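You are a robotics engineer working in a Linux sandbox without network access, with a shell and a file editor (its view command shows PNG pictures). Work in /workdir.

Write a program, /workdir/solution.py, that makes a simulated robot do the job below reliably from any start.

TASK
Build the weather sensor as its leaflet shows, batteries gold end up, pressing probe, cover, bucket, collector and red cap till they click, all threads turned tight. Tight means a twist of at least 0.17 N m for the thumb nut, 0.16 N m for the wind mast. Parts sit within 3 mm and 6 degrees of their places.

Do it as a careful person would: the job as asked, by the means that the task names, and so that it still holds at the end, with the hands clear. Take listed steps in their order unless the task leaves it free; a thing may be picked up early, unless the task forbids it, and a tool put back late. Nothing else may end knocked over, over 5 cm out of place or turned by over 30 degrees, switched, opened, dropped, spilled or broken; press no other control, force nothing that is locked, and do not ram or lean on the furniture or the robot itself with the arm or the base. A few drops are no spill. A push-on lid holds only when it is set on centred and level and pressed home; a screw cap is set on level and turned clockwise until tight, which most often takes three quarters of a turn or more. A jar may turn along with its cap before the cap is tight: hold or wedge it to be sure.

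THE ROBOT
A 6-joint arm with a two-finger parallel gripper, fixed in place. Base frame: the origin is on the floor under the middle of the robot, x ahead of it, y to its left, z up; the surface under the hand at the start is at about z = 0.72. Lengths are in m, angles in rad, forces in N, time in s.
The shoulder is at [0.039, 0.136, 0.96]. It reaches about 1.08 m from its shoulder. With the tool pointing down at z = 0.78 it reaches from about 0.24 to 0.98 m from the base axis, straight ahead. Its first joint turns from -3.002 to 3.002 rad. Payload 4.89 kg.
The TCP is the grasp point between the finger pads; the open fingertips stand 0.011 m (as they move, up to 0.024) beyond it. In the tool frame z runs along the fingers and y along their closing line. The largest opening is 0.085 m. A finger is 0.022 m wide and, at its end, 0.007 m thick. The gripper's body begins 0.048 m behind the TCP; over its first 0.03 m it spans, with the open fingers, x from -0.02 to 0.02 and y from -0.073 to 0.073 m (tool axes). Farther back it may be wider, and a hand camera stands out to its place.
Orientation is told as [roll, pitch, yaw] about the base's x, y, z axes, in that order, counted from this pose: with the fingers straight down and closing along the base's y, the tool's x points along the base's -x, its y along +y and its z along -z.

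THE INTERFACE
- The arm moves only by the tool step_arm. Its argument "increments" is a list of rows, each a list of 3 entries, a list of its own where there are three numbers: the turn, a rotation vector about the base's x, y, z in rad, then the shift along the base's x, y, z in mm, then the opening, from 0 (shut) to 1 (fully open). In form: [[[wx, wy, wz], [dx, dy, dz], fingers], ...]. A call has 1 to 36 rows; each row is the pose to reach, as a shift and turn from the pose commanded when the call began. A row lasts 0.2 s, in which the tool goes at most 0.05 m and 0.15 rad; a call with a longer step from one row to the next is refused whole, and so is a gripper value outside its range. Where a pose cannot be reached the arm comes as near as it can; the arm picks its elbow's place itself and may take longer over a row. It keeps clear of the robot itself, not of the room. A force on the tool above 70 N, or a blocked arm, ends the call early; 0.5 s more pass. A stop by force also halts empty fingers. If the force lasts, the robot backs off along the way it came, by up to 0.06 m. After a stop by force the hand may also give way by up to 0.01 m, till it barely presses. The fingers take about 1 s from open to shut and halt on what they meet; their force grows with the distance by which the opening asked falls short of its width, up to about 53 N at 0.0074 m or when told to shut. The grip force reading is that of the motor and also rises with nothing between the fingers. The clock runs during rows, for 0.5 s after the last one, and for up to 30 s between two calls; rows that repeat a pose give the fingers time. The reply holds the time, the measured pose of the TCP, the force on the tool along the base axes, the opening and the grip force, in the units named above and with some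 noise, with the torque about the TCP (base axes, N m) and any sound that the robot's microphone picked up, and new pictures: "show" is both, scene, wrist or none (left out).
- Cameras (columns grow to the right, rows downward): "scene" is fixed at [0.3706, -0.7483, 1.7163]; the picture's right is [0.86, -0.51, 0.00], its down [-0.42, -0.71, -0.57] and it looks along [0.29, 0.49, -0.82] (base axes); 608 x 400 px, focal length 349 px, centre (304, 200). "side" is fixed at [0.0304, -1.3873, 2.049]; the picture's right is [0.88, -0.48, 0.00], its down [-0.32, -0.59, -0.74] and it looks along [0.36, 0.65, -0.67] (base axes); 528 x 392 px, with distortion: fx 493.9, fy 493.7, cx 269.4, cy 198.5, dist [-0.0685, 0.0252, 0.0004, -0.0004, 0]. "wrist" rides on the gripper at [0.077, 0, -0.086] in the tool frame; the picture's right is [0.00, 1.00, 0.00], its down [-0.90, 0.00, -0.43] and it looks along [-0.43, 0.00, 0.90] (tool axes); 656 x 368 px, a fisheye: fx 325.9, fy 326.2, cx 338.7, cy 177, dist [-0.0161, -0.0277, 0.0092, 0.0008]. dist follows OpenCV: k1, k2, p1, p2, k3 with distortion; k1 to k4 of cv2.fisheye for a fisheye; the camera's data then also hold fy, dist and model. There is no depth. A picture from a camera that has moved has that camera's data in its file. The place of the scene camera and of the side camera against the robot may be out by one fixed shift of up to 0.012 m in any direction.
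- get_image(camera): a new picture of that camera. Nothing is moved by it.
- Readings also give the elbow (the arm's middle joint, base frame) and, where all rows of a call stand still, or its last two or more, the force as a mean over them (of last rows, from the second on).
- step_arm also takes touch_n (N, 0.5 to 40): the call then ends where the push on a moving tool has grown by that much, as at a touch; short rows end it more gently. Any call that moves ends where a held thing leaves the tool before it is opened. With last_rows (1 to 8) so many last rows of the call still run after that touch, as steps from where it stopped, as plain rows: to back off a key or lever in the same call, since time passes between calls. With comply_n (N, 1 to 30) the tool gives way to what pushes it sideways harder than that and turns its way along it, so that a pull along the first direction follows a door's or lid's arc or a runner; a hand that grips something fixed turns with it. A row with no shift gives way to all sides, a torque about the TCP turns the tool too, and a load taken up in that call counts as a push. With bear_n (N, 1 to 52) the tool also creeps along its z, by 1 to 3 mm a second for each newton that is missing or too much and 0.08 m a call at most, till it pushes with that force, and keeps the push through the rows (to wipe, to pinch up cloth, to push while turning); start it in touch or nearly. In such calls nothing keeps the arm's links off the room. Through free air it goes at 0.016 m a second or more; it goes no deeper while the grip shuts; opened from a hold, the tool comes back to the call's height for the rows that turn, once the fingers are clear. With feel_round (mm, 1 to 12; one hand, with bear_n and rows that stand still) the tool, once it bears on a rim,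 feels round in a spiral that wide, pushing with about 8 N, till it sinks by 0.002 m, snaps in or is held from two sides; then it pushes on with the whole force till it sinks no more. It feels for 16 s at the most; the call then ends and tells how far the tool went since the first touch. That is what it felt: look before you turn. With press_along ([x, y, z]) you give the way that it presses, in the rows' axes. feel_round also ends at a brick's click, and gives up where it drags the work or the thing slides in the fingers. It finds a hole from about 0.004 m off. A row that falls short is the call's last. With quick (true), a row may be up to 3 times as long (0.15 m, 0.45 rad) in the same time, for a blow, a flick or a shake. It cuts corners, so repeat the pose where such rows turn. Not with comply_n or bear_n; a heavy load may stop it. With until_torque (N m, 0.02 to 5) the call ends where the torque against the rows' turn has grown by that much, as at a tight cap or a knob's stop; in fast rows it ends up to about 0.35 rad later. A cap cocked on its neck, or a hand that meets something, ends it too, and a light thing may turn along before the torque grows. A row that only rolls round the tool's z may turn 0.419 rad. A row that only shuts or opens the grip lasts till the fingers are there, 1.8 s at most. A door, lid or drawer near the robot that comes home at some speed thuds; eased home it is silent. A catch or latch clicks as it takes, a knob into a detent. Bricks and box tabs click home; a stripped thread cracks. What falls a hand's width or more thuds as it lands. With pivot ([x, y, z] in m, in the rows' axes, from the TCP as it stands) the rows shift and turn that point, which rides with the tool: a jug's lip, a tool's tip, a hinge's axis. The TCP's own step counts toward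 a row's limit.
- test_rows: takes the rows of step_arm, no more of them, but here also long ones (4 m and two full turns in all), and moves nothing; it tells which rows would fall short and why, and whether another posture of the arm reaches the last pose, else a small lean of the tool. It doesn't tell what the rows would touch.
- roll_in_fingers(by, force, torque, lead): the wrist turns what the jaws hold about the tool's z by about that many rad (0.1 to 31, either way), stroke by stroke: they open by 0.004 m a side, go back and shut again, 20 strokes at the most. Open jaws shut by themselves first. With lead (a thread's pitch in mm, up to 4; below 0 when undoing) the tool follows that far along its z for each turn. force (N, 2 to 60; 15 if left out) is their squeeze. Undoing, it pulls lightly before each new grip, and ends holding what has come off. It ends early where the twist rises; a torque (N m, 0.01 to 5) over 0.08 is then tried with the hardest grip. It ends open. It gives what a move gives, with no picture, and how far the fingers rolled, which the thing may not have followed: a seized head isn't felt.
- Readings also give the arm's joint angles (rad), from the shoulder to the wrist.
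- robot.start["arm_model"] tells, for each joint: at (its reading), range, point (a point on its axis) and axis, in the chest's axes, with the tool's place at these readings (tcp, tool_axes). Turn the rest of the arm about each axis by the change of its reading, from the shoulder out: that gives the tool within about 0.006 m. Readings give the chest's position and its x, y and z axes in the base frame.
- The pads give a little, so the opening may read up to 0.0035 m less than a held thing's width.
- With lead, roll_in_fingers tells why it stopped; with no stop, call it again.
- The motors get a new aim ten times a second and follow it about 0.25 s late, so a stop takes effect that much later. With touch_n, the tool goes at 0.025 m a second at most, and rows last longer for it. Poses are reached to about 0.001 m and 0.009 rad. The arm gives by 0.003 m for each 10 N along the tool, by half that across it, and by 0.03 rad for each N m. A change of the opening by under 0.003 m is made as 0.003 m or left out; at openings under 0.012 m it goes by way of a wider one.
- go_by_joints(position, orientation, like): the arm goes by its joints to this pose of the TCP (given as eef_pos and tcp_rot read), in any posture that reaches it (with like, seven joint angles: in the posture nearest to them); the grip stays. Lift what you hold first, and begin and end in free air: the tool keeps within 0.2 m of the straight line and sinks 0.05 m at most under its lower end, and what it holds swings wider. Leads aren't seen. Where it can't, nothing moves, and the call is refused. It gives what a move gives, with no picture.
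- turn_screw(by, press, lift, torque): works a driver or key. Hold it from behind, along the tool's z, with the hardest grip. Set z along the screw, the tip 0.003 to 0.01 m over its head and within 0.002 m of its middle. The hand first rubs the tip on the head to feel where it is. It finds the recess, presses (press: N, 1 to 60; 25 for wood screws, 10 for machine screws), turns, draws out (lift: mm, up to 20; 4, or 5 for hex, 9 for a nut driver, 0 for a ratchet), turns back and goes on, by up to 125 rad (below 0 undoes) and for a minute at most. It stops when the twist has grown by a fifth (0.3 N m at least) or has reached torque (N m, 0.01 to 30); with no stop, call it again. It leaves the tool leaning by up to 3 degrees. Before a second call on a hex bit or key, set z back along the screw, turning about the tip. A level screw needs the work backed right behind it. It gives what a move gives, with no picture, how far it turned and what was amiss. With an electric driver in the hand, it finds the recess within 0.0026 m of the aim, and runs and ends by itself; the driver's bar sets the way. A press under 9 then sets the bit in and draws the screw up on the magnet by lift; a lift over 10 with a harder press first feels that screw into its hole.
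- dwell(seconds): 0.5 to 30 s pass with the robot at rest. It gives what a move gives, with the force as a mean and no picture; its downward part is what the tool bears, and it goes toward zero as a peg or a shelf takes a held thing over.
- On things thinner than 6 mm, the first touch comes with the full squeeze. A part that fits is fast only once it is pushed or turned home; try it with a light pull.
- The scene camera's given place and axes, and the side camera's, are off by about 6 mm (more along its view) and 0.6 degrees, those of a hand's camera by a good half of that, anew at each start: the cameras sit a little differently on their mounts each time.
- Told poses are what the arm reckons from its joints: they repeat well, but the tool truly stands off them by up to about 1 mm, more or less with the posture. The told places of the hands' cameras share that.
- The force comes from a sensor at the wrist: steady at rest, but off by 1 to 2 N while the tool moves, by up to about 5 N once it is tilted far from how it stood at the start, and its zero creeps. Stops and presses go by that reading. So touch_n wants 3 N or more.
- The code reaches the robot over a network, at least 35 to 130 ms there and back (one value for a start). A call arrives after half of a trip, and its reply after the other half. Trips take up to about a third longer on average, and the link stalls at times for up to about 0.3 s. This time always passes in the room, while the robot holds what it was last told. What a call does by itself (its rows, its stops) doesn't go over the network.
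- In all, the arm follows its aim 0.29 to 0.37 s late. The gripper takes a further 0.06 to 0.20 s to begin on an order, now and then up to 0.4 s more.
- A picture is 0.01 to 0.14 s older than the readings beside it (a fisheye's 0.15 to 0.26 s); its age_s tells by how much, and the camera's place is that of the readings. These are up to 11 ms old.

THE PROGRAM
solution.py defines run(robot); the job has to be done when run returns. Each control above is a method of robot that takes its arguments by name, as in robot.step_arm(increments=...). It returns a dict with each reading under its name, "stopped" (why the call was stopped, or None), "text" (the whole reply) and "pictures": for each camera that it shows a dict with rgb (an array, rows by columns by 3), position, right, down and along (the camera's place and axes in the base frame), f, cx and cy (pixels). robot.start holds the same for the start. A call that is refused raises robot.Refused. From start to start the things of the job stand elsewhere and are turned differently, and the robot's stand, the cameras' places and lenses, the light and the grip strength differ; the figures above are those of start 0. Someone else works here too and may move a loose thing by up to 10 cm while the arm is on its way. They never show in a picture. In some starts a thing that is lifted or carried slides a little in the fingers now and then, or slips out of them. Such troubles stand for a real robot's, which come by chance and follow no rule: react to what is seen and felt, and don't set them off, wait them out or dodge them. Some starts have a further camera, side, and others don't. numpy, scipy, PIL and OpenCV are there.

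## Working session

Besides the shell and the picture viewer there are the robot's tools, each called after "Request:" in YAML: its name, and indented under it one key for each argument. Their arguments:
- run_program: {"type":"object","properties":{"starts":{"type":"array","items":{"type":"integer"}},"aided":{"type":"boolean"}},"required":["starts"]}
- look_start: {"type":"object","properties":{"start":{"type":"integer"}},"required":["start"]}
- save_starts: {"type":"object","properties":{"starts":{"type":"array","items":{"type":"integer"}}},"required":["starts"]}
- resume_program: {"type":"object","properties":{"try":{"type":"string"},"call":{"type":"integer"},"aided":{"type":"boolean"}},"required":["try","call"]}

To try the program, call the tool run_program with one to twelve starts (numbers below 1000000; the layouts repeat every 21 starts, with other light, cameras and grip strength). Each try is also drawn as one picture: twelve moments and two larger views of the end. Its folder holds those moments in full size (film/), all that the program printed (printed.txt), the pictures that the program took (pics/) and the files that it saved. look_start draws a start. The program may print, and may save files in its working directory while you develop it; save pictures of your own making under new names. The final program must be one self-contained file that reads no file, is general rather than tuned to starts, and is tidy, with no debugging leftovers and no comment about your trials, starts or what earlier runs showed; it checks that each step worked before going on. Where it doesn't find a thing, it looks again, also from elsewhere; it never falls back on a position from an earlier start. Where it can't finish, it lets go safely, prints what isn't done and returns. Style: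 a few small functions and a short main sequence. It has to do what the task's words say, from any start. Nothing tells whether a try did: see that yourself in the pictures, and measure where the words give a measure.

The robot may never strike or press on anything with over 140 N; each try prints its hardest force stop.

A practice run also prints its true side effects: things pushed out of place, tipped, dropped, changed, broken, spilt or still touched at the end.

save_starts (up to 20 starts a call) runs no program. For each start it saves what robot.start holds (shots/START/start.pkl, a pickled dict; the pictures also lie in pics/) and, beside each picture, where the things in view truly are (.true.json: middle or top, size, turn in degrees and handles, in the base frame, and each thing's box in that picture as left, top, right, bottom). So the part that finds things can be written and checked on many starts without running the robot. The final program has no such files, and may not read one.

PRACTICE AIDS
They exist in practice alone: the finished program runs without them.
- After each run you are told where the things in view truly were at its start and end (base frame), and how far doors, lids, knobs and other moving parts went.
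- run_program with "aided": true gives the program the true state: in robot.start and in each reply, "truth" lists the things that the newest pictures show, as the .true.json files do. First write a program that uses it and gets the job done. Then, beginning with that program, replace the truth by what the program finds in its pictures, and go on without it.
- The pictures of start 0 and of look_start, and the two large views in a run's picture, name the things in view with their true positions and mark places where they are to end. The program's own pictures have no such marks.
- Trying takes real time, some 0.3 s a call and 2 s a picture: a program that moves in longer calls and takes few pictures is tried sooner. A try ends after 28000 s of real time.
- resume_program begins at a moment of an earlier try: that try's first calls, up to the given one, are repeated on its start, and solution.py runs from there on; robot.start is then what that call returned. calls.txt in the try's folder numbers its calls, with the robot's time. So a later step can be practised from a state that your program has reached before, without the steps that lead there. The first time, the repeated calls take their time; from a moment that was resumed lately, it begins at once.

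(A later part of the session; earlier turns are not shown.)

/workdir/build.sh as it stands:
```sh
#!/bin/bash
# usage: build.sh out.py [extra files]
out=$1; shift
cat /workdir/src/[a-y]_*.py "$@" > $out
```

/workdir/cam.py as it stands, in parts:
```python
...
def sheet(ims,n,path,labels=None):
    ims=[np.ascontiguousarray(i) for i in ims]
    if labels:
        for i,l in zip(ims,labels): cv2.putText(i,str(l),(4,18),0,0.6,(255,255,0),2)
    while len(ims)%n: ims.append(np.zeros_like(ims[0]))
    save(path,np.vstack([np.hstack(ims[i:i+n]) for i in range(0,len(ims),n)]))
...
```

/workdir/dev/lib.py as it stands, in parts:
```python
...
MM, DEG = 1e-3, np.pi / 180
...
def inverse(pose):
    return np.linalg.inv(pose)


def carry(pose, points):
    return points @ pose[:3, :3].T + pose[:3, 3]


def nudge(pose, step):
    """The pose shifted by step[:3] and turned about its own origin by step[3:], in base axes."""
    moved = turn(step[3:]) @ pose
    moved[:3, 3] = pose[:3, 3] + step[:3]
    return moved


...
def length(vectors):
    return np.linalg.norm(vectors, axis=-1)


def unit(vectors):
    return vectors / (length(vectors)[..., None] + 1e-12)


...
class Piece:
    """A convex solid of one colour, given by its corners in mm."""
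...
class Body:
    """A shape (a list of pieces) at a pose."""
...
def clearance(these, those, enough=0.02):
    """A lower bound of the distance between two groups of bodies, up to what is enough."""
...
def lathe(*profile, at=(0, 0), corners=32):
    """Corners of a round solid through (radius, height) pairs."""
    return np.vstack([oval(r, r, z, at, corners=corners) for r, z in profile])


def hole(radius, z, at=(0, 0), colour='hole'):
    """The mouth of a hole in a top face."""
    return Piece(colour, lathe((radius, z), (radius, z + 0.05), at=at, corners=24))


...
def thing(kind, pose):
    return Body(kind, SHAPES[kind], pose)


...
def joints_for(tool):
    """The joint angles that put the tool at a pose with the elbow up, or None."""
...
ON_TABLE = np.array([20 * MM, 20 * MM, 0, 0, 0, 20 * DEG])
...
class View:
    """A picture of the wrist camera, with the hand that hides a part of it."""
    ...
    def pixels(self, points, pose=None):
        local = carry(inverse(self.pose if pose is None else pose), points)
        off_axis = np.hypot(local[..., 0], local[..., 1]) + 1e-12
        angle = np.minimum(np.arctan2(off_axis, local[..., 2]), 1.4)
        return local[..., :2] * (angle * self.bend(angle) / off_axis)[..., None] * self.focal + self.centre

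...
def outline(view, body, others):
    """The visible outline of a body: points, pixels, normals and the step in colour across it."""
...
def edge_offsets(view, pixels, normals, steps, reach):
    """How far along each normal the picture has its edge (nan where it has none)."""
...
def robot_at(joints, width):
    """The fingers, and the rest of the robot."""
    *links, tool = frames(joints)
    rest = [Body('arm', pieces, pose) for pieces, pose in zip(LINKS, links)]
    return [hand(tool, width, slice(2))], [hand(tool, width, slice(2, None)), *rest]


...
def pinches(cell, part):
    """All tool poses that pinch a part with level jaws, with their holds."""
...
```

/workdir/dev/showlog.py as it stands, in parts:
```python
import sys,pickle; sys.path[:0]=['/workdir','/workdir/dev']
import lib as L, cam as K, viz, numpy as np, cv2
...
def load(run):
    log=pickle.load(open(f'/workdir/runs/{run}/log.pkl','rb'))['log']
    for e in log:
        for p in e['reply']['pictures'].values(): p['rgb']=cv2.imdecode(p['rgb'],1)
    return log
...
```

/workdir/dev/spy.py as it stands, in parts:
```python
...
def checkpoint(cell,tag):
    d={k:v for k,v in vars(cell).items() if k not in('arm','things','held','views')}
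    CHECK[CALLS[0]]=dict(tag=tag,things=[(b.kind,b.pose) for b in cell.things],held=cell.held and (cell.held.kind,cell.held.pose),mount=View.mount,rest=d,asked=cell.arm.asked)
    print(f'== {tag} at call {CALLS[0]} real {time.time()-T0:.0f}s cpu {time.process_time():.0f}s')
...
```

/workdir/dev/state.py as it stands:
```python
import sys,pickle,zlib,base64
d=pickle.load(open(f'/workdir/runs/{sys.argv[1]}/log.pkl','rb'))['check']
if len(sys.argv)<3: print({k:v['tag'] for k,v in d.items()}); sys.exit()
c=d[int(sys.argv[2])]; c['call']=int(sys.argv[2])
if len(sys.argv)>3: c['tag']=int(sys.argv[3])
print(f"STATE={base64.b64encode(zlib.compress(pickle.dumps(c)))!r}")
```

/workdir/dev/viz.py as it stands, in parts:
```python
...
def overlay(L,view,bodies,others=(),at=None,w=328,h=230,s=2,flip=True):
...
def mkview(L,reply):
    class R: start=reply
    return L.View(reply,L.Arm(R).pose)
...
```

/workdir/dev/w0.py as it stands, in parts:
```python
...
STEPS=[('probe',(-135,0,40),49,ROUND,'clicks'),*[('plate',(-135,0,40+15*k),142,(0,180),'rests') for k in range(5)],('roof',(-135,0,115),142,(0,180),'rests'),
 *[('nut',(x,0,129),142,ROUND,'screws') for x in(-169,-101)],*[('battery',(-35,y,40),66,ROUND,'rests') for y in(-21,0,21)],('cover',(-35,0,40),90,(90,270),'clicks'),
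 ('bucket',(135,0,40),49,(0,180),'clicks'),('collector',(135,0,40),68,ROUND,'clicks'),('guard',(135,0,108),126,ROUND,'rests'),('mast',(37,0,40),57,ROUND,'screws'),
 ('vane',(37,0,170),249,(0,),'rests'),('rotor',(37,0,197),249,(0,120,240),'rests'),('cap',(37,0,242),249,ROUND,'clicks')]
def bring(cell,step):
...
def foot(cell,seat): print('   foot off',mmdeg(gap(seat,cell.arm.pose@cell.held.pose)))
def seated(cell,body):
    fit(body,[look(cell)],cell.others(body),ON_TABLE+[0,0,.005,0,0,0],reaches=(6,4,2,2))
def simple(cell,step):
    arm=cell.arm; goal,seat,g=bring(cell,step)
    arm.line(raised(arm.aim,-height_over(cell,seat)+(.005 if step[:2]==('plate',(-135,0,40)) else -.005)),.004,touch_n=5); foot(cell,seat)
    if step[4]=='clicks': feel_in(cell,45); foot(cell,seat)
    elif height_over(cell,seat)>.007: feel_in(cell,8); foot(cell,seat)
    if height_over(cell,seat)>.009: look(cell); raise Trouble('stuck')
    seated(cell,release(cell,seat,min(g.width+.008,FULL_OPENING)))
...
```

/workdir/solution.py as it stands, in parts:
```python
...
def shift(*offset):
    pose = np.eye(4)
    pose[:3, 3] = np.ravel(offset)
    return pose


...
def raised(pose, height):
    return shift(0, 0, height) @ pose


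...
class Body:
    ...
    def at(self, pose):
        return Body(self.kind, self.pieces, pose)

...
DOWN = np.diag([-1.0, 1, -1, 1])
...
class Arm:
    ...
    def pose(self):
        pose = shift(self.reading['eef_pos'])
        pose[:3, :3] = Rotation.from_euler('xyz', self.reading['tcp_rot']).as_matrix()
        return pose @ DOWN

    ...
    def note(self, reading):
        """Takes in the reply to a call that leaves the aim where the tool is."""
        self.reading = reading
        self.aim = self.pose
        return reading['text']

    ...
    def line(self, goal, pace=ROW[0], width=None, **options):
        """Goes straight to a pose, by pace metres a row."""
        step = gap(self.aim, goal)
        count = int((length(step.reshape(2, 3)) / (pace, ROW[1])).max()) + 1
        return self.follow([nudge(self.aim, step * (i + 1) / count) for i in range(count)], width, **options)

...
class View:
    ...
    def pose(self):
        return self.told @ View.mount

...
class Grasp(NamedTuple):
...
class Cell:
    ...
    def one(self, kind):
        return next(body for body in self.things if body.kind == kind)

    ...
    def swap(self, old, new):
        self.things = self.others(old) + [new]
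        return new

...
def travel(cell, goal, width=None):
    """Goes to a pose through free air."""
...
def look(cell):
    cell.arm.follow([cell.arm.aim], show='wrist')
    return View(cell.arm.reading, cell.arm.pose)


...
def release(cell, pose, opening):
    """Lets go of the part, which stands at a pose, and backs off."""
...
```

View /workdir/v/a.png

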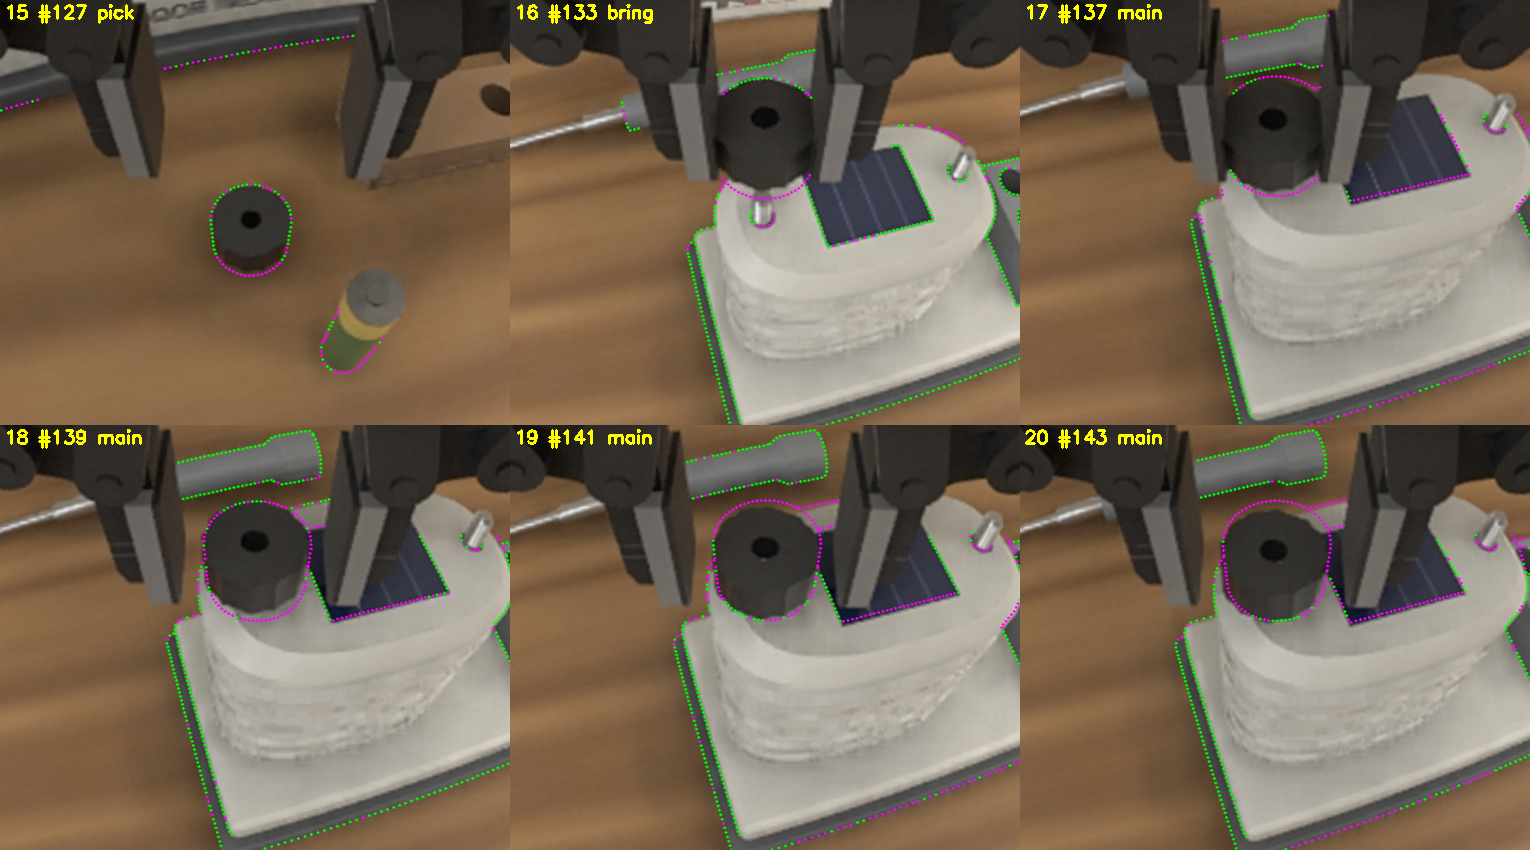

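```bash
cd /workdir && cat > dev/m7.py <<'E'
def screw(cell,seat,g,lead):
    arm=cell.arm
    for k in range(3):
        text=arm.note(arm.robot.roll_in_fingers(by=31,force=15,torque=.25,lead=lead)); arm.asked=arm.width
        if 'twist' in text or 'tight' in text or 'torque' in text.split('wrist_torque')[1]: break
    seated(cell,release(cell,seat,g.width+.01))
def main(cell,first):
    arm=cell.arm
    screw(cell,cell.one('bracket').pose@shift(-.169,0,.129),Grasp(None,.024,0,0),1.0)
    for i,step in list(enumerate(STEPS))[8:]:
        checkpoint(cell,i)
        if step[0]=='nut':
            part=[p for p in cell.things if p.kind=='nut' and p.pose[2,3]<.75][0]
            for h in (.1,.07):
                travel(cell,raised(part.pose,h)@DOWN,.05); look(cell)
                for t in arm.reading['truth']:
                    if 'nut' in t['name'] and t['centre'][2]<.75: print(t); part=cell.swap(part,part.at(shift(*t['centre'][:2],.72)))
        if step[4]!='screws': simple(cell,step); continue
        goal,seat,g=bring(cell,step)
        arm.line(raised(arm.aim,-.025),.002,touch_n=4); foot(cell,seat)
        if step[0]=='mast': look(cell); checkpoint(cell,'screw'); return
        screw(cell,seat,g,1.0)
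E
python dev/state.py 010_start0 143 0 > dev/st.py; ./build.sh solution.py dev/spy.py dev/w0.py dev/m7.py dev/st.py
```

```text
(no output)
```

Request:
resume_program:
  try: "010_start0"
  call: 143
  aided: true

```text
start 0: the program crashed; ended at 855 s after 92 calls; force stops 0; side effects: none; picture: runs/011_start0/film.png
truly, at the start (base frame, m): sensor bracket middle [0.755, -0.2, 0.791], turned -90.0 degrees; shield plate middle [0.583, -0.095, 0.728], turned -7.0 degrees; shield plate middle [0.598, 0.089, 0.728], turned -80.0 degrees; shield plate middle [0.531, 0.234, 0.728], turned -78.0 degrees; shield plate middle [0.905, 0.293, 0.728], turned -33.0 degrees; shield plate middle [0.692, 0.215, 0.728], turned -57.0 degrees; solar roof middle [0.779, 0.063, 0.727], turned -154.0 degrees; green battery middle [0.585, -0.008, 0.745], turned 168.0 degrees; green battery middle [0.576, -0.188, 0.745], turned 149.0 degrees; green battery middle [0.624, -0.525, 0.745], turned 175.0 degrees; wind vane middle [0.557, -0.579, 0.733], turned -87.0 degrees; cup rotor middle [0.778, -0.621, 0.742], turned 1.0 degrees; leaf guard middle [0.654, -0.627, 0.733], turned 81.0 degrees; temperature probe middle [0.669, -0.055, 0.728], turned -97.0 degrees; thumb nut middle [0.801, 0.222, 0.728], turned 90.0 degrees; thumb nut middle [0.619, -0.17, 0.728], turned -131.0 degrees
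truly, at the end (base frame, m): sensor bracket middle [0.755, -0.2, 0.791], turned -90.0 degrees; shield plate middle [0.753, -0.066, 0.782], turned -90.0 degrees; shield plate middle [0.754, -0.066, 0.797], turned -90.0 degrees; shield plate middle [0.754, -0.066, 0.812], turned -90.0 degrees; shield plate middle [0.754, -0.065, 0.827], turned -90.0 degrees; shield plate middle [0.754, -0.065, 0.767], turned -90.0 degrees; solar roof middle [0.754, -0.066, 0.842], turned 91.0 degrees; green battery middle [0.734, -0.166, 0.785], turned 125.0 degrees; green battery middle [0.58, -0.1, 0.745], turned 147.0 degrees; green battery middle [0.624, -0.525, 0.745], turned 175.0 degrees; wind vane middle [0.557, -0.579, 0.733], turned -87.0 degrees; cup rotor middle [0.778, -0.621, 0.742], turned 1.0 degrees; leaf guard middle [0.654, -0.627, 0.733], turned 81.0 degrees; temperature probe middle [0.754, -0.065, 0.787], turned 9.0 degrees; thumb nut middle [0.754, -0.099, 0.857], turned 27.0 degrees; thumb nut middle [0.754, -0.031, 0.857], turned -159.0 degrees
-0.2, -0.6] Tz=-0.01 w=34.5 g=0
  fit pick battery q=0.38 moved [0.04, 0.19, 0.0, 0.0, 0.0, -0.11] pic 11
  #216 pick<fetch  t=797 (579.0,-100.5,81.8) F=[0.3, -0.2, -0.1] Tz=0.02 w=34.5 g=0
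  #217 pick<fetch {'touch_n': 6} t=799 (579.3,-100.3,56.9) F=[-0.3, 0.0, 0.1] Tz=0.02 w=34.5 g=0
  #218 pick<fetch  t=800 (579.3,-100.3,56.8) F=[-0.1, -0.5, -0.1] Tz=0.02 w=13.9 g=53
  #219 pick<fetch  t=802 (578.9,-100.3,96.6) F=[-0.2, 0.4, -0.9] Tz=-0.02 w=13.9 g=53
  #221 set_down<fetch  t=804 (579.0,-100.4,65.1) F=[-0.1, 0.1, -0.4] Tz=0.0 w=13.9 g=54
  #222 set_down<fetch {'touch_n': 3} t=806 (579.4,-100.5,56.7) F=[-0.5, -0.1, -0.1] Tz=-0.01 w=13.9 g=53 stopped in row 7: TOUCH
  #223 release<set_down  t=808 (579.4,-100.5,56.7) F=[-0.3, -0.1, -0.5] Tz=0.0 w=34.5 g=0
  #224 release<set_down  t=809 (579.0,-100.2,107.2) F=[-0.3, -0.4, -0.4] Tz=-0.03 w=34.5 g=0
  fit pick battery q=0.45 moved [-0.26, -0.67, 0.0, 0.0, 0.0, 1.52] pic 12
  #227 pick<fetch  t=842 (579.1,-100.2,81.9) F=[-0.1, -0.2, 0.0] Tz=0.03 w=34.5 g=0
  #228 pick<fetch {'touch_n': 6} t=844 (579.9,-100.6,56.9) F=[-0.3, -0.5, -0.3] Tz=0.0 w=34.5 g=0
  #229 pick<fetch  t=846 (579.9,-100.6,56.9) F=[-0.5, -0.4, -0.2] Tz=0.0 w=13.9 g=53
  #230 pick<fetch  t=848 (579.5,-100.3,97.0) F=[-0.4, 0.2, -1.1] Tz=-0.04 w=13.9 g=53
  #232 set_down<fetch  t=850 (579.9,-99.4,65.4) F=[-0.5, -0.1, -0.3] Tz=0.01 w=13.9 g=53
  #233 set_down<fetch {'touch_n': 3} t=852 (580.4,-99.9,56.9) F=[-0.9, -0.4, 0.2] Tz=0.0 w=13.9 g=53 stopped in row 7: TOUCH
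  #234 release<set_down  t=854 (580.4,-99.8,56.9) F=[-0.5, -0.3, 0.0] Tz=0.01 w=34.5 g=0
  #235 release<set_down  t=855 (579.9,-99.5,106.8) F=[0.1, -0.2, 0.0] Tz=-0.01 w=34.5 g=0
== end at call 235 real 1714s cpu 960s
Traceback (most recent call last):
  File "solution.py", line 898, in run
    try: main(cell,first)
         ~~~~^^^^^^^^^^^^
  File "solution.py", line 917, in main
    if step[4]!='screws': simple(cell,step); continue
                          ~~~~~~^^^^^^^^^^^
  File "solution.py", line 890, in simple
    arm=cell.arm; goal,seat,g=bring(cell,step)
                              ~~~~~^^^^^^^^^^^
  File "solution.py", line 880, in bring
    g,seat=fetch(cell,part,seats); up=(mouth-place[2])*MM
    ^^^^^^
TypeError: cannot unpack non-iterable NoneType object
```

```bash
cd /workdir && head -62 runs/011_start0/printed.txt | cut -c1-330; python dev/state.py 011_start0
```

```text
  #144 screw<main {'by': 31, 'force': 15, 'torque': 0.25, 'lead': 1.0} t=416 (755.5,-31.0,158.2) F=[0.1, -0.4, 0.0] Tz=0.01 w=35.1 g=0 fingers rolled: 18.326 strokes: 7
  #145 screw<main {'by': 31, 'force': 15, 'torque': 0.25, 'lead': 1.0} t=441 (754.6,-31.2,158.5) F=[0.5, -0.3, -0.3] Tz=-0.02 w=35.1 g=0 fingers rolled: 0.768 strokes: 2 stopped: the twist at the wrist rose to the torque asked for
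  #146 release<screw  t=442 (754.6,-31.2,158.5) F=[0.4, -0.4, 0.0] Tz=-0.03 w=35.1 g=0
  #147 release<screw  t=443 (757.0,-31.2,208.5) F=[0.3, 0.1, -0.1] Tz=-0.02 w=35.1 g=0
  fit seated nut q=0.61 moved [-0.0, 0.12, -1.6, 0.0, 0.0, -0.12] pic 0
== 8 at call 148 real 415s cpu 1s
{'name': 'thumb nut', 'centre': [0.801, 0.222, 0.728], 'size': [0.025, 0.025, 0.016], 'yaw': 90.0, 'tilt': 0, 'foot_top_z': [0.72, 0.736]}
{'name': 'thumb nut', 'centre': [0.801, 0.222, 0.728], 'size': [0.025, 0.025, 0.016], 'yaw': 90.0, 'tilt': 0, 'foot_top_z': [0.72, 0.736]}
  fit pick nut q=0.45 moved [-0.31, -0.13, 0.0, 0.0, 0.0, 3.56] pic 3
  #155 pick<fetch  t=453 (800.9,222.2,52.2) F=[0.2, -0.1, 0.1] Tz=-0.01 w=45.2 g=0
  #156 pick<fetch {'touch_n': 6} t=455 (800.7,222.0,26.8) F=[0.5, 0.1, 0.1] Tz=0.0 w=45.2 g=0
  #157 pick<fetch  t=457 (800.8,222.0,26.9) F=[0.2, -0.2, 0.1] Tz=0.0 w=24.9 g=53
  #158 pick<fetch  t=458 (801.0,222.1,66.6) F=[0.0, 0.1, -0.1] Tz=-0.02 w=24.9 g=53
  fit measure_held nut q=0.27 moved [-0.09, -0.24, -0.06, 0.01, 0.07, 0.15] pic 4
  fit bring bracket q=0.93 moved [-0.24, -0.04, 0.0, 0.0, 0.0, 0.09] pic 4
  #161 line_up<bring  t=464 (754.4,-98.9,171.8) F=[0.6, -0.9, 0.1] Tz=-0.02 w=24.9 g=52
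  #162 line_up<bring  t=465 (755.2,-99.1,171.8) F=[0.4, -0.2, 0.0] Tz=-0.02 w=24.9 g=53
  #163 line_up<bring  t=466 (755.1,-99.2,171.4) F=[0.4, -0.3, -0.5] Tz=-0.02 w=24.9 g=53
  #164 line_up<bring  t=467 (754.4,-99.3,171.6) F=[0.9, 0.1, -0.1] Tz=0.0 w=24.9 g=53
  #165 line_up<bring  t=468 (754.6,-99.1,171.7) F=[0.6, -0.2, 0.1] Tz=-0.02 w=24.9 g=53
   foot off [-0.08, 0.21, 15.76, 0.25, -0.17, 0.38]
  #166 main<run {'touch_n': 4} t=471 (754.5,-99.3,161.8) F=[0.1, -0.4, 0.5] Tz=0.02 w=24.9 g=53 stopped in row 7: TOUCH
   foot off [-0.21, -0.01, 5.86, 0.21, -0.1, 0.27]
  #167 screw<main {'by': 31, 'force': 15, 'torque': 0.25, 'lead': 1.0} t=537 (754.5,-99.0,159.6) F=[0.4, 0.0, 0.4] Tz=-0.01 w=37.7 g=0 fingers rolled: 18.5 strokes: 7
  #168 screw<main {'by': 31, 'force': 15, 'torque': 0.25, 'lead': 1.0} t=602 (754.6,-99.0,159.0) F=[-0.2, -0.5, -0.2] Tz=0.01 w=37.7 g=0 fingers rolled: 15.708 strokes: 6
  #169 screw<main {'by': 31, 'force': 15, 'torque': 0.25, 'lead': 1.0} t=639 (754.4,-99.4,159.6) F=[0.2, 0.0, -0.2] Tz=0.0 w=37.1 g=0 fingers rolled: 4.067 strokes: 4 stopped: the twist at the wrist rose to the torque asked for
  #170 release<screw  t=640 (754.4,-99.4,159.6) F=[0.2, 0.0, -0.2] Tz=0.01 w=33.9 g=0
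  #171 release<screw  t=641 (754.2,-99.4,209.8) F=[-0.1, -0.3, -0.6] Tz=-0.02 w=33.9 g=0
  fit seated nut q=0.65 moved [0.23, 0.2, -1.66, 0.0, 0.0, -7.04] pic 5
== 9 at call 172 real 638s cpu 1s
  fit pick battery q=0.44 moved [0.32, -0.21, 0.0, 0.0, 0.0, -1.42] pic 6
  #175 pick<fetch  t=647 (585.8,-8.0,82.3) F=[0.2, -0.4, -0.4] Tz=0.0 w=33.9 g=0
  #176 pick<fetch {'touch_n': 6} t=649 (585.7,-7.9,57.4) F=[-0.5, 0.1, -0.3] Tz=-0.01 w=33.9 g=0
  #177 pick<fetch  t=651 (585.7,-7.9,57.4) F=[0.4, -0.1, -0.4] Tz=-0.01 w=13.9 g=52
  #178 pick<fetch  t=652 (585.3,-7.9,97.3) F=[-0.2, -0.4, -0.7] Tz=-0.03 w=13.9 g=52
  fit measure_held battery q=0.44 moved [0.78, -0.04, 0.13, -0.01, 0.38, -0.02] pic 7
  fit bring bracket q=0.92 moved [-0.19, 0.29, 0.0, 0.0, 0.0, 0.01] pic 7
  #181 line_up<bring  t=657 (733.5,-165.5,126.2) F=[-0.5, -0.6, 0.0] Tz=0.01 w=13.9 g=52
  #182 line_up<bring  t=658 (734.3,-165.5,125.9) F=[0.0, 0.0, -0.6] Tz=-0.01 w=13.9 g=52
  #183 line_up<bring  t=659 (734.3,-165.5,125.9) F=[0.3, 0.1, -0.7] Tz=-0.01 w=13.9 g=53
  #184 line_up<bring  t=660 (733.1,-165.2,126.1) F=[0.0, -0.3, -0.7] Tz=-0.01 w=13.9 g=53
  #185 line_up<bring  t=662 (734.2,-166.0,126.6) F=[-0.2, -0.5, -0.9] Tz=-0.01 w=13.9 g=52
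  #186 line_up<bring  t=663 (734.0,-165.0,125.9) F=[0.1, 0.3, -0.6] Tz=-0.01 w=13.9 g=52
  #187 line_up<bring  t=664 (734.1,-165.7,126.4) F=[0.1, 0.2, -0.6] Tz=-0.02 w=13.9 g=52
   foot off [0.19, -0.23, 29.27, -0.07, -0.05, 0.22]
  #188 simple<main {'touch_n': 5} t=666 (734.3,-165.9,97.2) F=[-0.1, -0.2, 0.1] Tz=0.02 w=13.9 g=53 stopped in row 9: TOUCH
   foot off [0.39, -0.43, 0.07, -0.07, -0.05, 0.22]
  #189 release<simple  t=668 (734.3,-165.9,97.2) F=[-0.3, 0.1, 0.0] Tz=0.02 w=22.3 g=0
  #190 release<simple  t=669 (733.9,-165.7,146.9) F=[0.0, -0.2, -0.6] Tz=-0.01 w=22.3 g=0
  fit seated battery q=0.00 moved [0.0, 0.0, 0.0, 0.0, 0.0, 0.0] pic 8
== 10 at call 191 real 660s cpu 2s
  fit pick battery q=0.49 moved [1.05, -0.58, 0.0, 0.0, 0.0, 1.8] pic 9
  #194 pick<fetch  t=705 (576.2,-188.7,82.0) F=[0.0, -0.2, 0.0] Tz=0.01 w=34.5 g=0
  #195 pick<fetch {'touch_n': 6} t=707 (576.6,-188.8,56.8) F=[-0.3, -0.1, -0.8] Tz=-0.01 w=34.5 g=0
  #196 pick<fetch  t=709 (576.5,-188.8,56.8) F=[-0.1, -0.1, -0.8] Tz=0.0 w=13.9 g=53
  #197 pick<fetch  t=710 (576.4,-188.6,96.6) F=[-0.4, -0.3, -0.4] Tz=-0.01 w=13.9 g=53
  #199 set_down<fetch  t=713 (580.1,-100.1,65.0) F=[-0.1, 0.3, -0.5] Tz=0.0 w=13.9 g=52
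  #200 set_down<fetch {'touch_n': 3} t=715 (579.5,-99.7,56.8) F=[0.1, 0.2, 0.2] Tz=0.02 w=13.9 g=52 stopped in row 7: TOUCH
  #201 release<set_down  t=716 (579.5,-99.8,56.8) F=[0.0, 0.3, -0.2] Tz=0.01 w=34.5 g=0
  #202 release<set_down  t=718 (580.0,-99.9,106.9) F=[-0.4, 0.4, -0.4] Tz=-0.03 w=34.5 g=0
  fit pick battery q=0.42 moved [-0.3, 0.49, 0.0, 0.0, 0.0, -0.99] pic 10
  #205 pick<fetch  t=751 (579.5,-99.9,82.0) F=[-0.1, 0.1, -0.6] Tz=0.01 w=34.5 g=0
{148: 8, 172: 9, 191: 10, 235: 'end'}
```

```bash
cd /workdir && ./build.sh dev/lib.py && cd dev && python - <<'E'
import pickle
from lib import *
c=pickle.load(open('/workdir/runs/011_start0/log.pkl','rb'))['check'][191]
class C: level=.72
T=[thing(*t) for t in c['things']]; b=[t for t in T if t.kind=='bracket'][0]
seat=b.pose@shift(-.035,0,.04)
for tool,hold in pinches(C,thing('battery',seat)):
    if tool[2,2]<-.999 and joints_for(tool) is not None:
        f,r=robot_at(joints_for(raised(tool,.006)),.022)
        near=sorted([(round(clearance([Body('',[p],x.pose)],[o])*1e3,1),i,o.kind) for x in f+r[:1] for i,p in enumerate(x.pieces) for o in T])[:2]
        print(np.round(np.degrees(np.arctan2(tool[1,1],tool[0,1]))),near)
E
python showlog.py 011_start0 0 3 4 5 6 7 8 9
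```

```text
0.0 [(np.float64(-7.9), 0, 'battery'), (np.float64(13.6), 0, 'bracket')]
15.0 [(np.float64(-8.5), 0, 'battery'), (np.float64(13.6), 0, 'bracket')]
30.0 [(np.float64(-7.5), 0, 'battery'), (np.float64(13.6), 0, 'bracket')]
45.0 [(np.float64(-3.2), 0, 'battery'), (np.float64(8.6), 1, 'roof')]
60.0 [(np.float64(0.2), 0, 'battery'), (np.float64(0.4), 1, 'nut')]
75.0 [(np.float64(-1.2), 1, 'nut'), (np.float64(3.8), 0, 'battery')]
90.0 [(np.float64(0.8), 1, 'nut'), (np.float64(7.9), 0, 'battery')]
105.0 [(np.float64(-1.2), 1, 'nut'), (np.float64(3.8), 1, 'battery')]
120.0 [(np.float64(0.2), 1, 'battery'), (np.float64(0.7), 1, 'nut')]
135.0 [(np.float64(-3.2), 1, 'battery'), (np.float64(8.9), 1, 'roof')]
150.0 [(np.float64(-7.5), 1, 'battery'), (np.float64(13.6), 0, 'bracket')]
165.0 [(np.float64(-8.5), 1, 'battery'), (np.float64(13.6), 0, 'bracket')]
-180.0 [(np.float64(-7.9), 1, 'battery'), (np.float64(13.6), 0, 'bracket')]
-165.0 [(np.float64(-8.5), 1, 'battery'), (np.float64(13.6), 0, 'bracket')]
-150.0 [(np.float64(-7.5), 1, 'battery'), (np.float64(13.6), 0, 'bracket')]
-135.0 [(np.float64(-3.2), 1, 'battery'), (np.float64(8.6), 0, 'roof')]
-90.0 [(np.float64(0.8), 0, 'nut'), (np.float64(7.9), 0, 'battery')]
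-75.0 [(np.float64(-1.2), 0, 'nut'), (np.float64(3.8), 0, 'battery')]
-60.0 [(np.float64(0.2), 0, 'battery'), (np.float64(0.7), 0, 'nut')]
-45.0 [(np.float64(-3.2), 0, 'battery'), (np.float64(8.9), 0, 'roof')]
-30.0 [(np.float64(-7.5), 0, 'battery'), (np.float64(13.6), 0, 'bracket')]
-15.0 [(np.float64(-8.5), 0, 'battery'), (np.float64(13.6), 0, 'bracket')]
```

View /workdir/v/a.png

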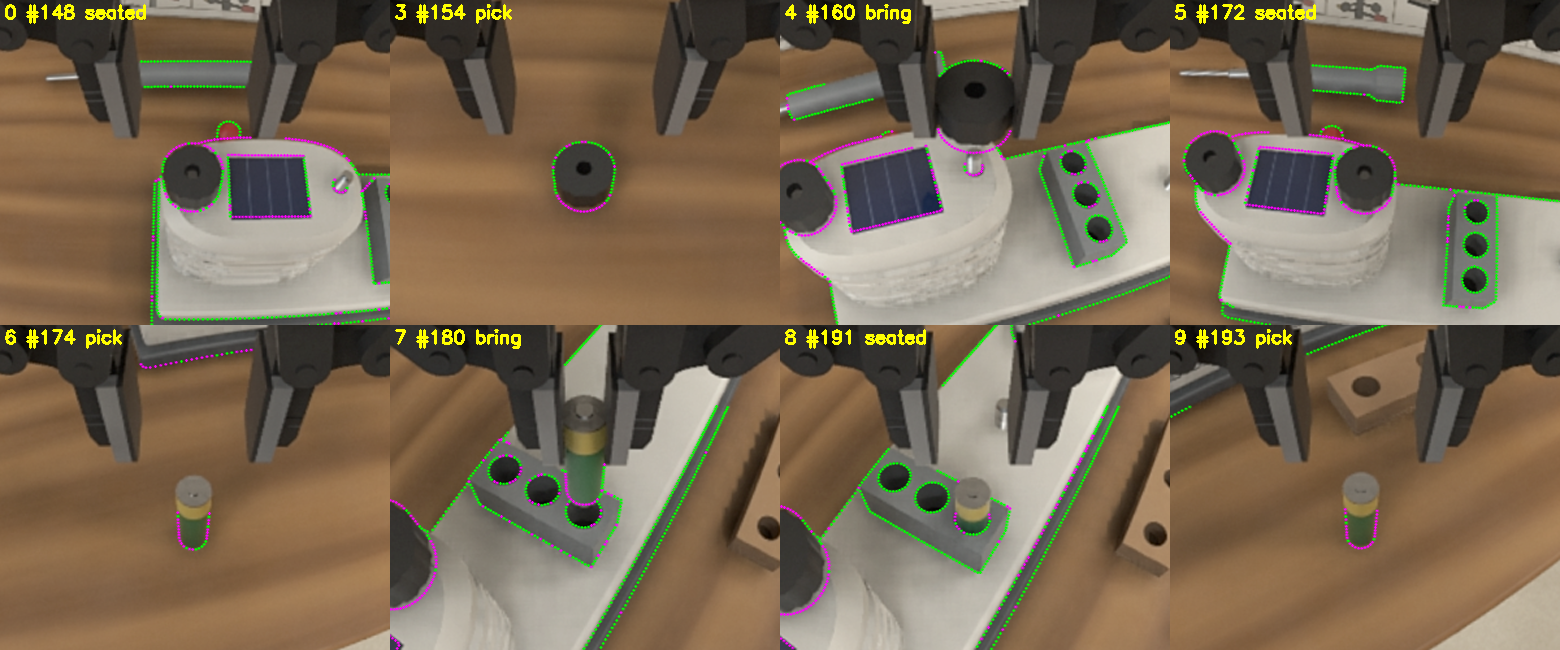

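```bash
cd /workdir/dev && cat > dims.py <<'E'
"""fit shape parameters with the library's own outline code"""
import sys; sys.path[:0]=['/workdir','/workdir/dev']
import lib as L, cam as K, viz, showlog
from lib import *
def dims(cases,make,p,fixed=(),reaches=(5,3,2,2,2),name=''):
    """cases: list of (views,mount,pose,others,play); p: dict of mm"""
    p=dict(p); keys=[k for k in p if k not in fixed]; poses=[c[2] for c in cases]
    for reach in reaches:
        rows=[];rs=[]; base=make(p); var=[make({**p,k:p[k]+.05}) for k in keys]
        A=np.vstack([x.points for x in base]); D=[(np.vstack([x.points for x in v])-A)/.05 for v in var]
        for ci,(views,mount,_,others,play) in enumerate(cases):
            View.mount=mount; body=Body('x',base,poses[ci])
            for v in views:
                P,uv,n,st=outline(v,body,others)
                if not len(P): continue
                d=edge_offsets(v,uv,n,st,reach); ok=np.isfinite(d); P,uv,n,d=P[ok],uv[ok],n[ok],d[ok]
                loc=carry(inverse(body.pose),P); dist=np.linalg.norm(loc[:,None]-A[None],axis=2); i=dist.argmin(1)
                far=unit(loc-A[i]); cosv=np.einsum('nk,nmk->nm',far,unit(A[None]-loc[:,None])); j=np.argmax(cosv-dist*1e-3,1); r_=np.arange(len(i))
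                f=(dist[r_,i]/(dist[r_,i]+dist[r_,j]+1e-12))[:,None]
                g=lambda dP: np.sum((v.pixels(P+dP*1e-2)-uv)*n,1)*1e2
                J=np.zeros((len(P),len(keys)+6*len(cases)))
                for k,Dk in enumerate(D): J[:,k]=g((Dk[i]*(1-f)+Dk[j]*f)@body.pose[:3,:3].T)
                for k in range(3):
                    J[:,len(keys)+6*ci+k]=g(np.eye(3)[k]*play[k]*np.ones_like(P)*.1)*10; J[:,len(keys)+6*ci+3+k]=g(np.cross(np.eye(3)[k]*play[3+k]*.1,P-body.pose[:3,3]))*10
                rows.append(J); rs.append(d)
        J=np.vstack(rows); r=np.concatenate(rs); x=np.zeros(J.shape[1]); W=np.diag([.1]*len(keys)+[1]*6*len(cases))
        for _ in range(8):
            w=1/(1+((J@x-r)/(.25*reach))**2)**2; x=np.linalg.solve((J.T*w)@J+W,(J.T*w)@r)
        for k,dx in zip(keys,x): p[k]+=dx
        poses=[nudge(q,x[len(keys)+6*i:][:6]*cases[i][4]) for i,q in enumerate(poses)]
    print(name,'n',len(r),'mad',np.median(abs(J@x-r)).round(2),'in',np.mean(abs(J@x-r)<1).round(2),{k:round(float(v),2) for k,v in p.items()})
    return p,poses
def case(e,kind,play=None,which=None):
    v=viz.mkview(L,e['reply']); View.mount=e['mount']; T=[thing(*t) for t in e['things']]
    if e['held'] and e['held'][0]==kind: return [v],e['mount'],v.tool@e['held'][1],T,np.array([2*MM,2*MM,.1*MM,0,0,2*DEG]) if play is None else play
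    b=min([t for t in T if t.kind==kind],key=lambda t:length(t.middle-v.tool[:3,3]))
    return [v],e['mount'],b.pose,[t for t in T if t is not b],ON_TABLE*.2 if play is None else play
def draw(cases,poses,pieces,**k):
    out=[]
    for c,q in zip(cases,poses):
        View.mount=c[1]; out.append(viz.overlay(L,c[0][0],[Body('x',pieces,q)],c[3],**{**dict(w=130,h=130,s=2.4),**k}))
    return out
E
cat > t2.py <<'E'
from dims import *
A=showlog.load('010_start0'); B=showlog.load('011_start0'); P=showlog.load('008_start0')
cs=[case(A[15],'nut'),case(A[16],'nut'),case(B[3],'nut'),case(B[4],'nut'),case(B[5],'nut')]
mk=lambda p:[Piece('black',lathe((p['r0'],0),(p['r'],p['z']),(p['r'],p['h']))),hole(p['hr'],p['h'])]
p,q=dims(cs,mk,dict(r0=9,r=12.1,z=2.5,h=15.6,hr=3),name='nut'); ims=draw(cs,q,mk(p))
cs=[case(B[i],'battery') for i in (6,7,9,10,8)]
mk=lambda p:[Piece('green',lathe((p['r0'],0),(p['r'],p['z']),(p['r'],p['g']))),Piece('yellow',lathe((p['r'],p['g']),(p['r'],p['h']))),hole(p['r'],p['h'],colour='grey')]
p,q=dims(cs,mk,dict(r0=6,r=7,z=1.5,g=36,h=48),name='batt'); ims+=draw(cs,q,mk(p))
cs=[case(P[i],'probe') for i in (0,1,2,3)]
cs=[c if i!=3 else (*c[:4],np.array([2*MM,2*MM,.1*MM,0,0,0])) for i,c in enumerate(cs)]
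mk=lambda p:[Piece('yellow',lathe((p['r0'],0),(p['r'],p['z']),(p['r'],p['g']))),Piece('mixed',lathe((6.8,p['g']),(6.8,54)))]
p,q=dims(cs,mk,dict(r0=6.5,r=7.8,z=1.5,g=34),name='probe'); ims+=draw(cs,q,mk(p))
K.sheet(ims,5,'/workdir/v/a.png')
E
python t2.py
```

```text
nut n 300 mad 0.24 in 1.0 {'r0': 9.0, 'r': 12.26, 'z': 3.15, 'h': 15.06, 'hr': 3.16}
batt n 271 mad 0.12 in 1.0 {'r0': 6.0, 'r': 7.16, 'z': 1.86, 'g': 36.51, 'h': 47.81}
probe n 173 mad 0.13 in 1.0 {'r0': 6.66, 'r': 7.85, 'z': 1.69, 'g': 34.22}
```

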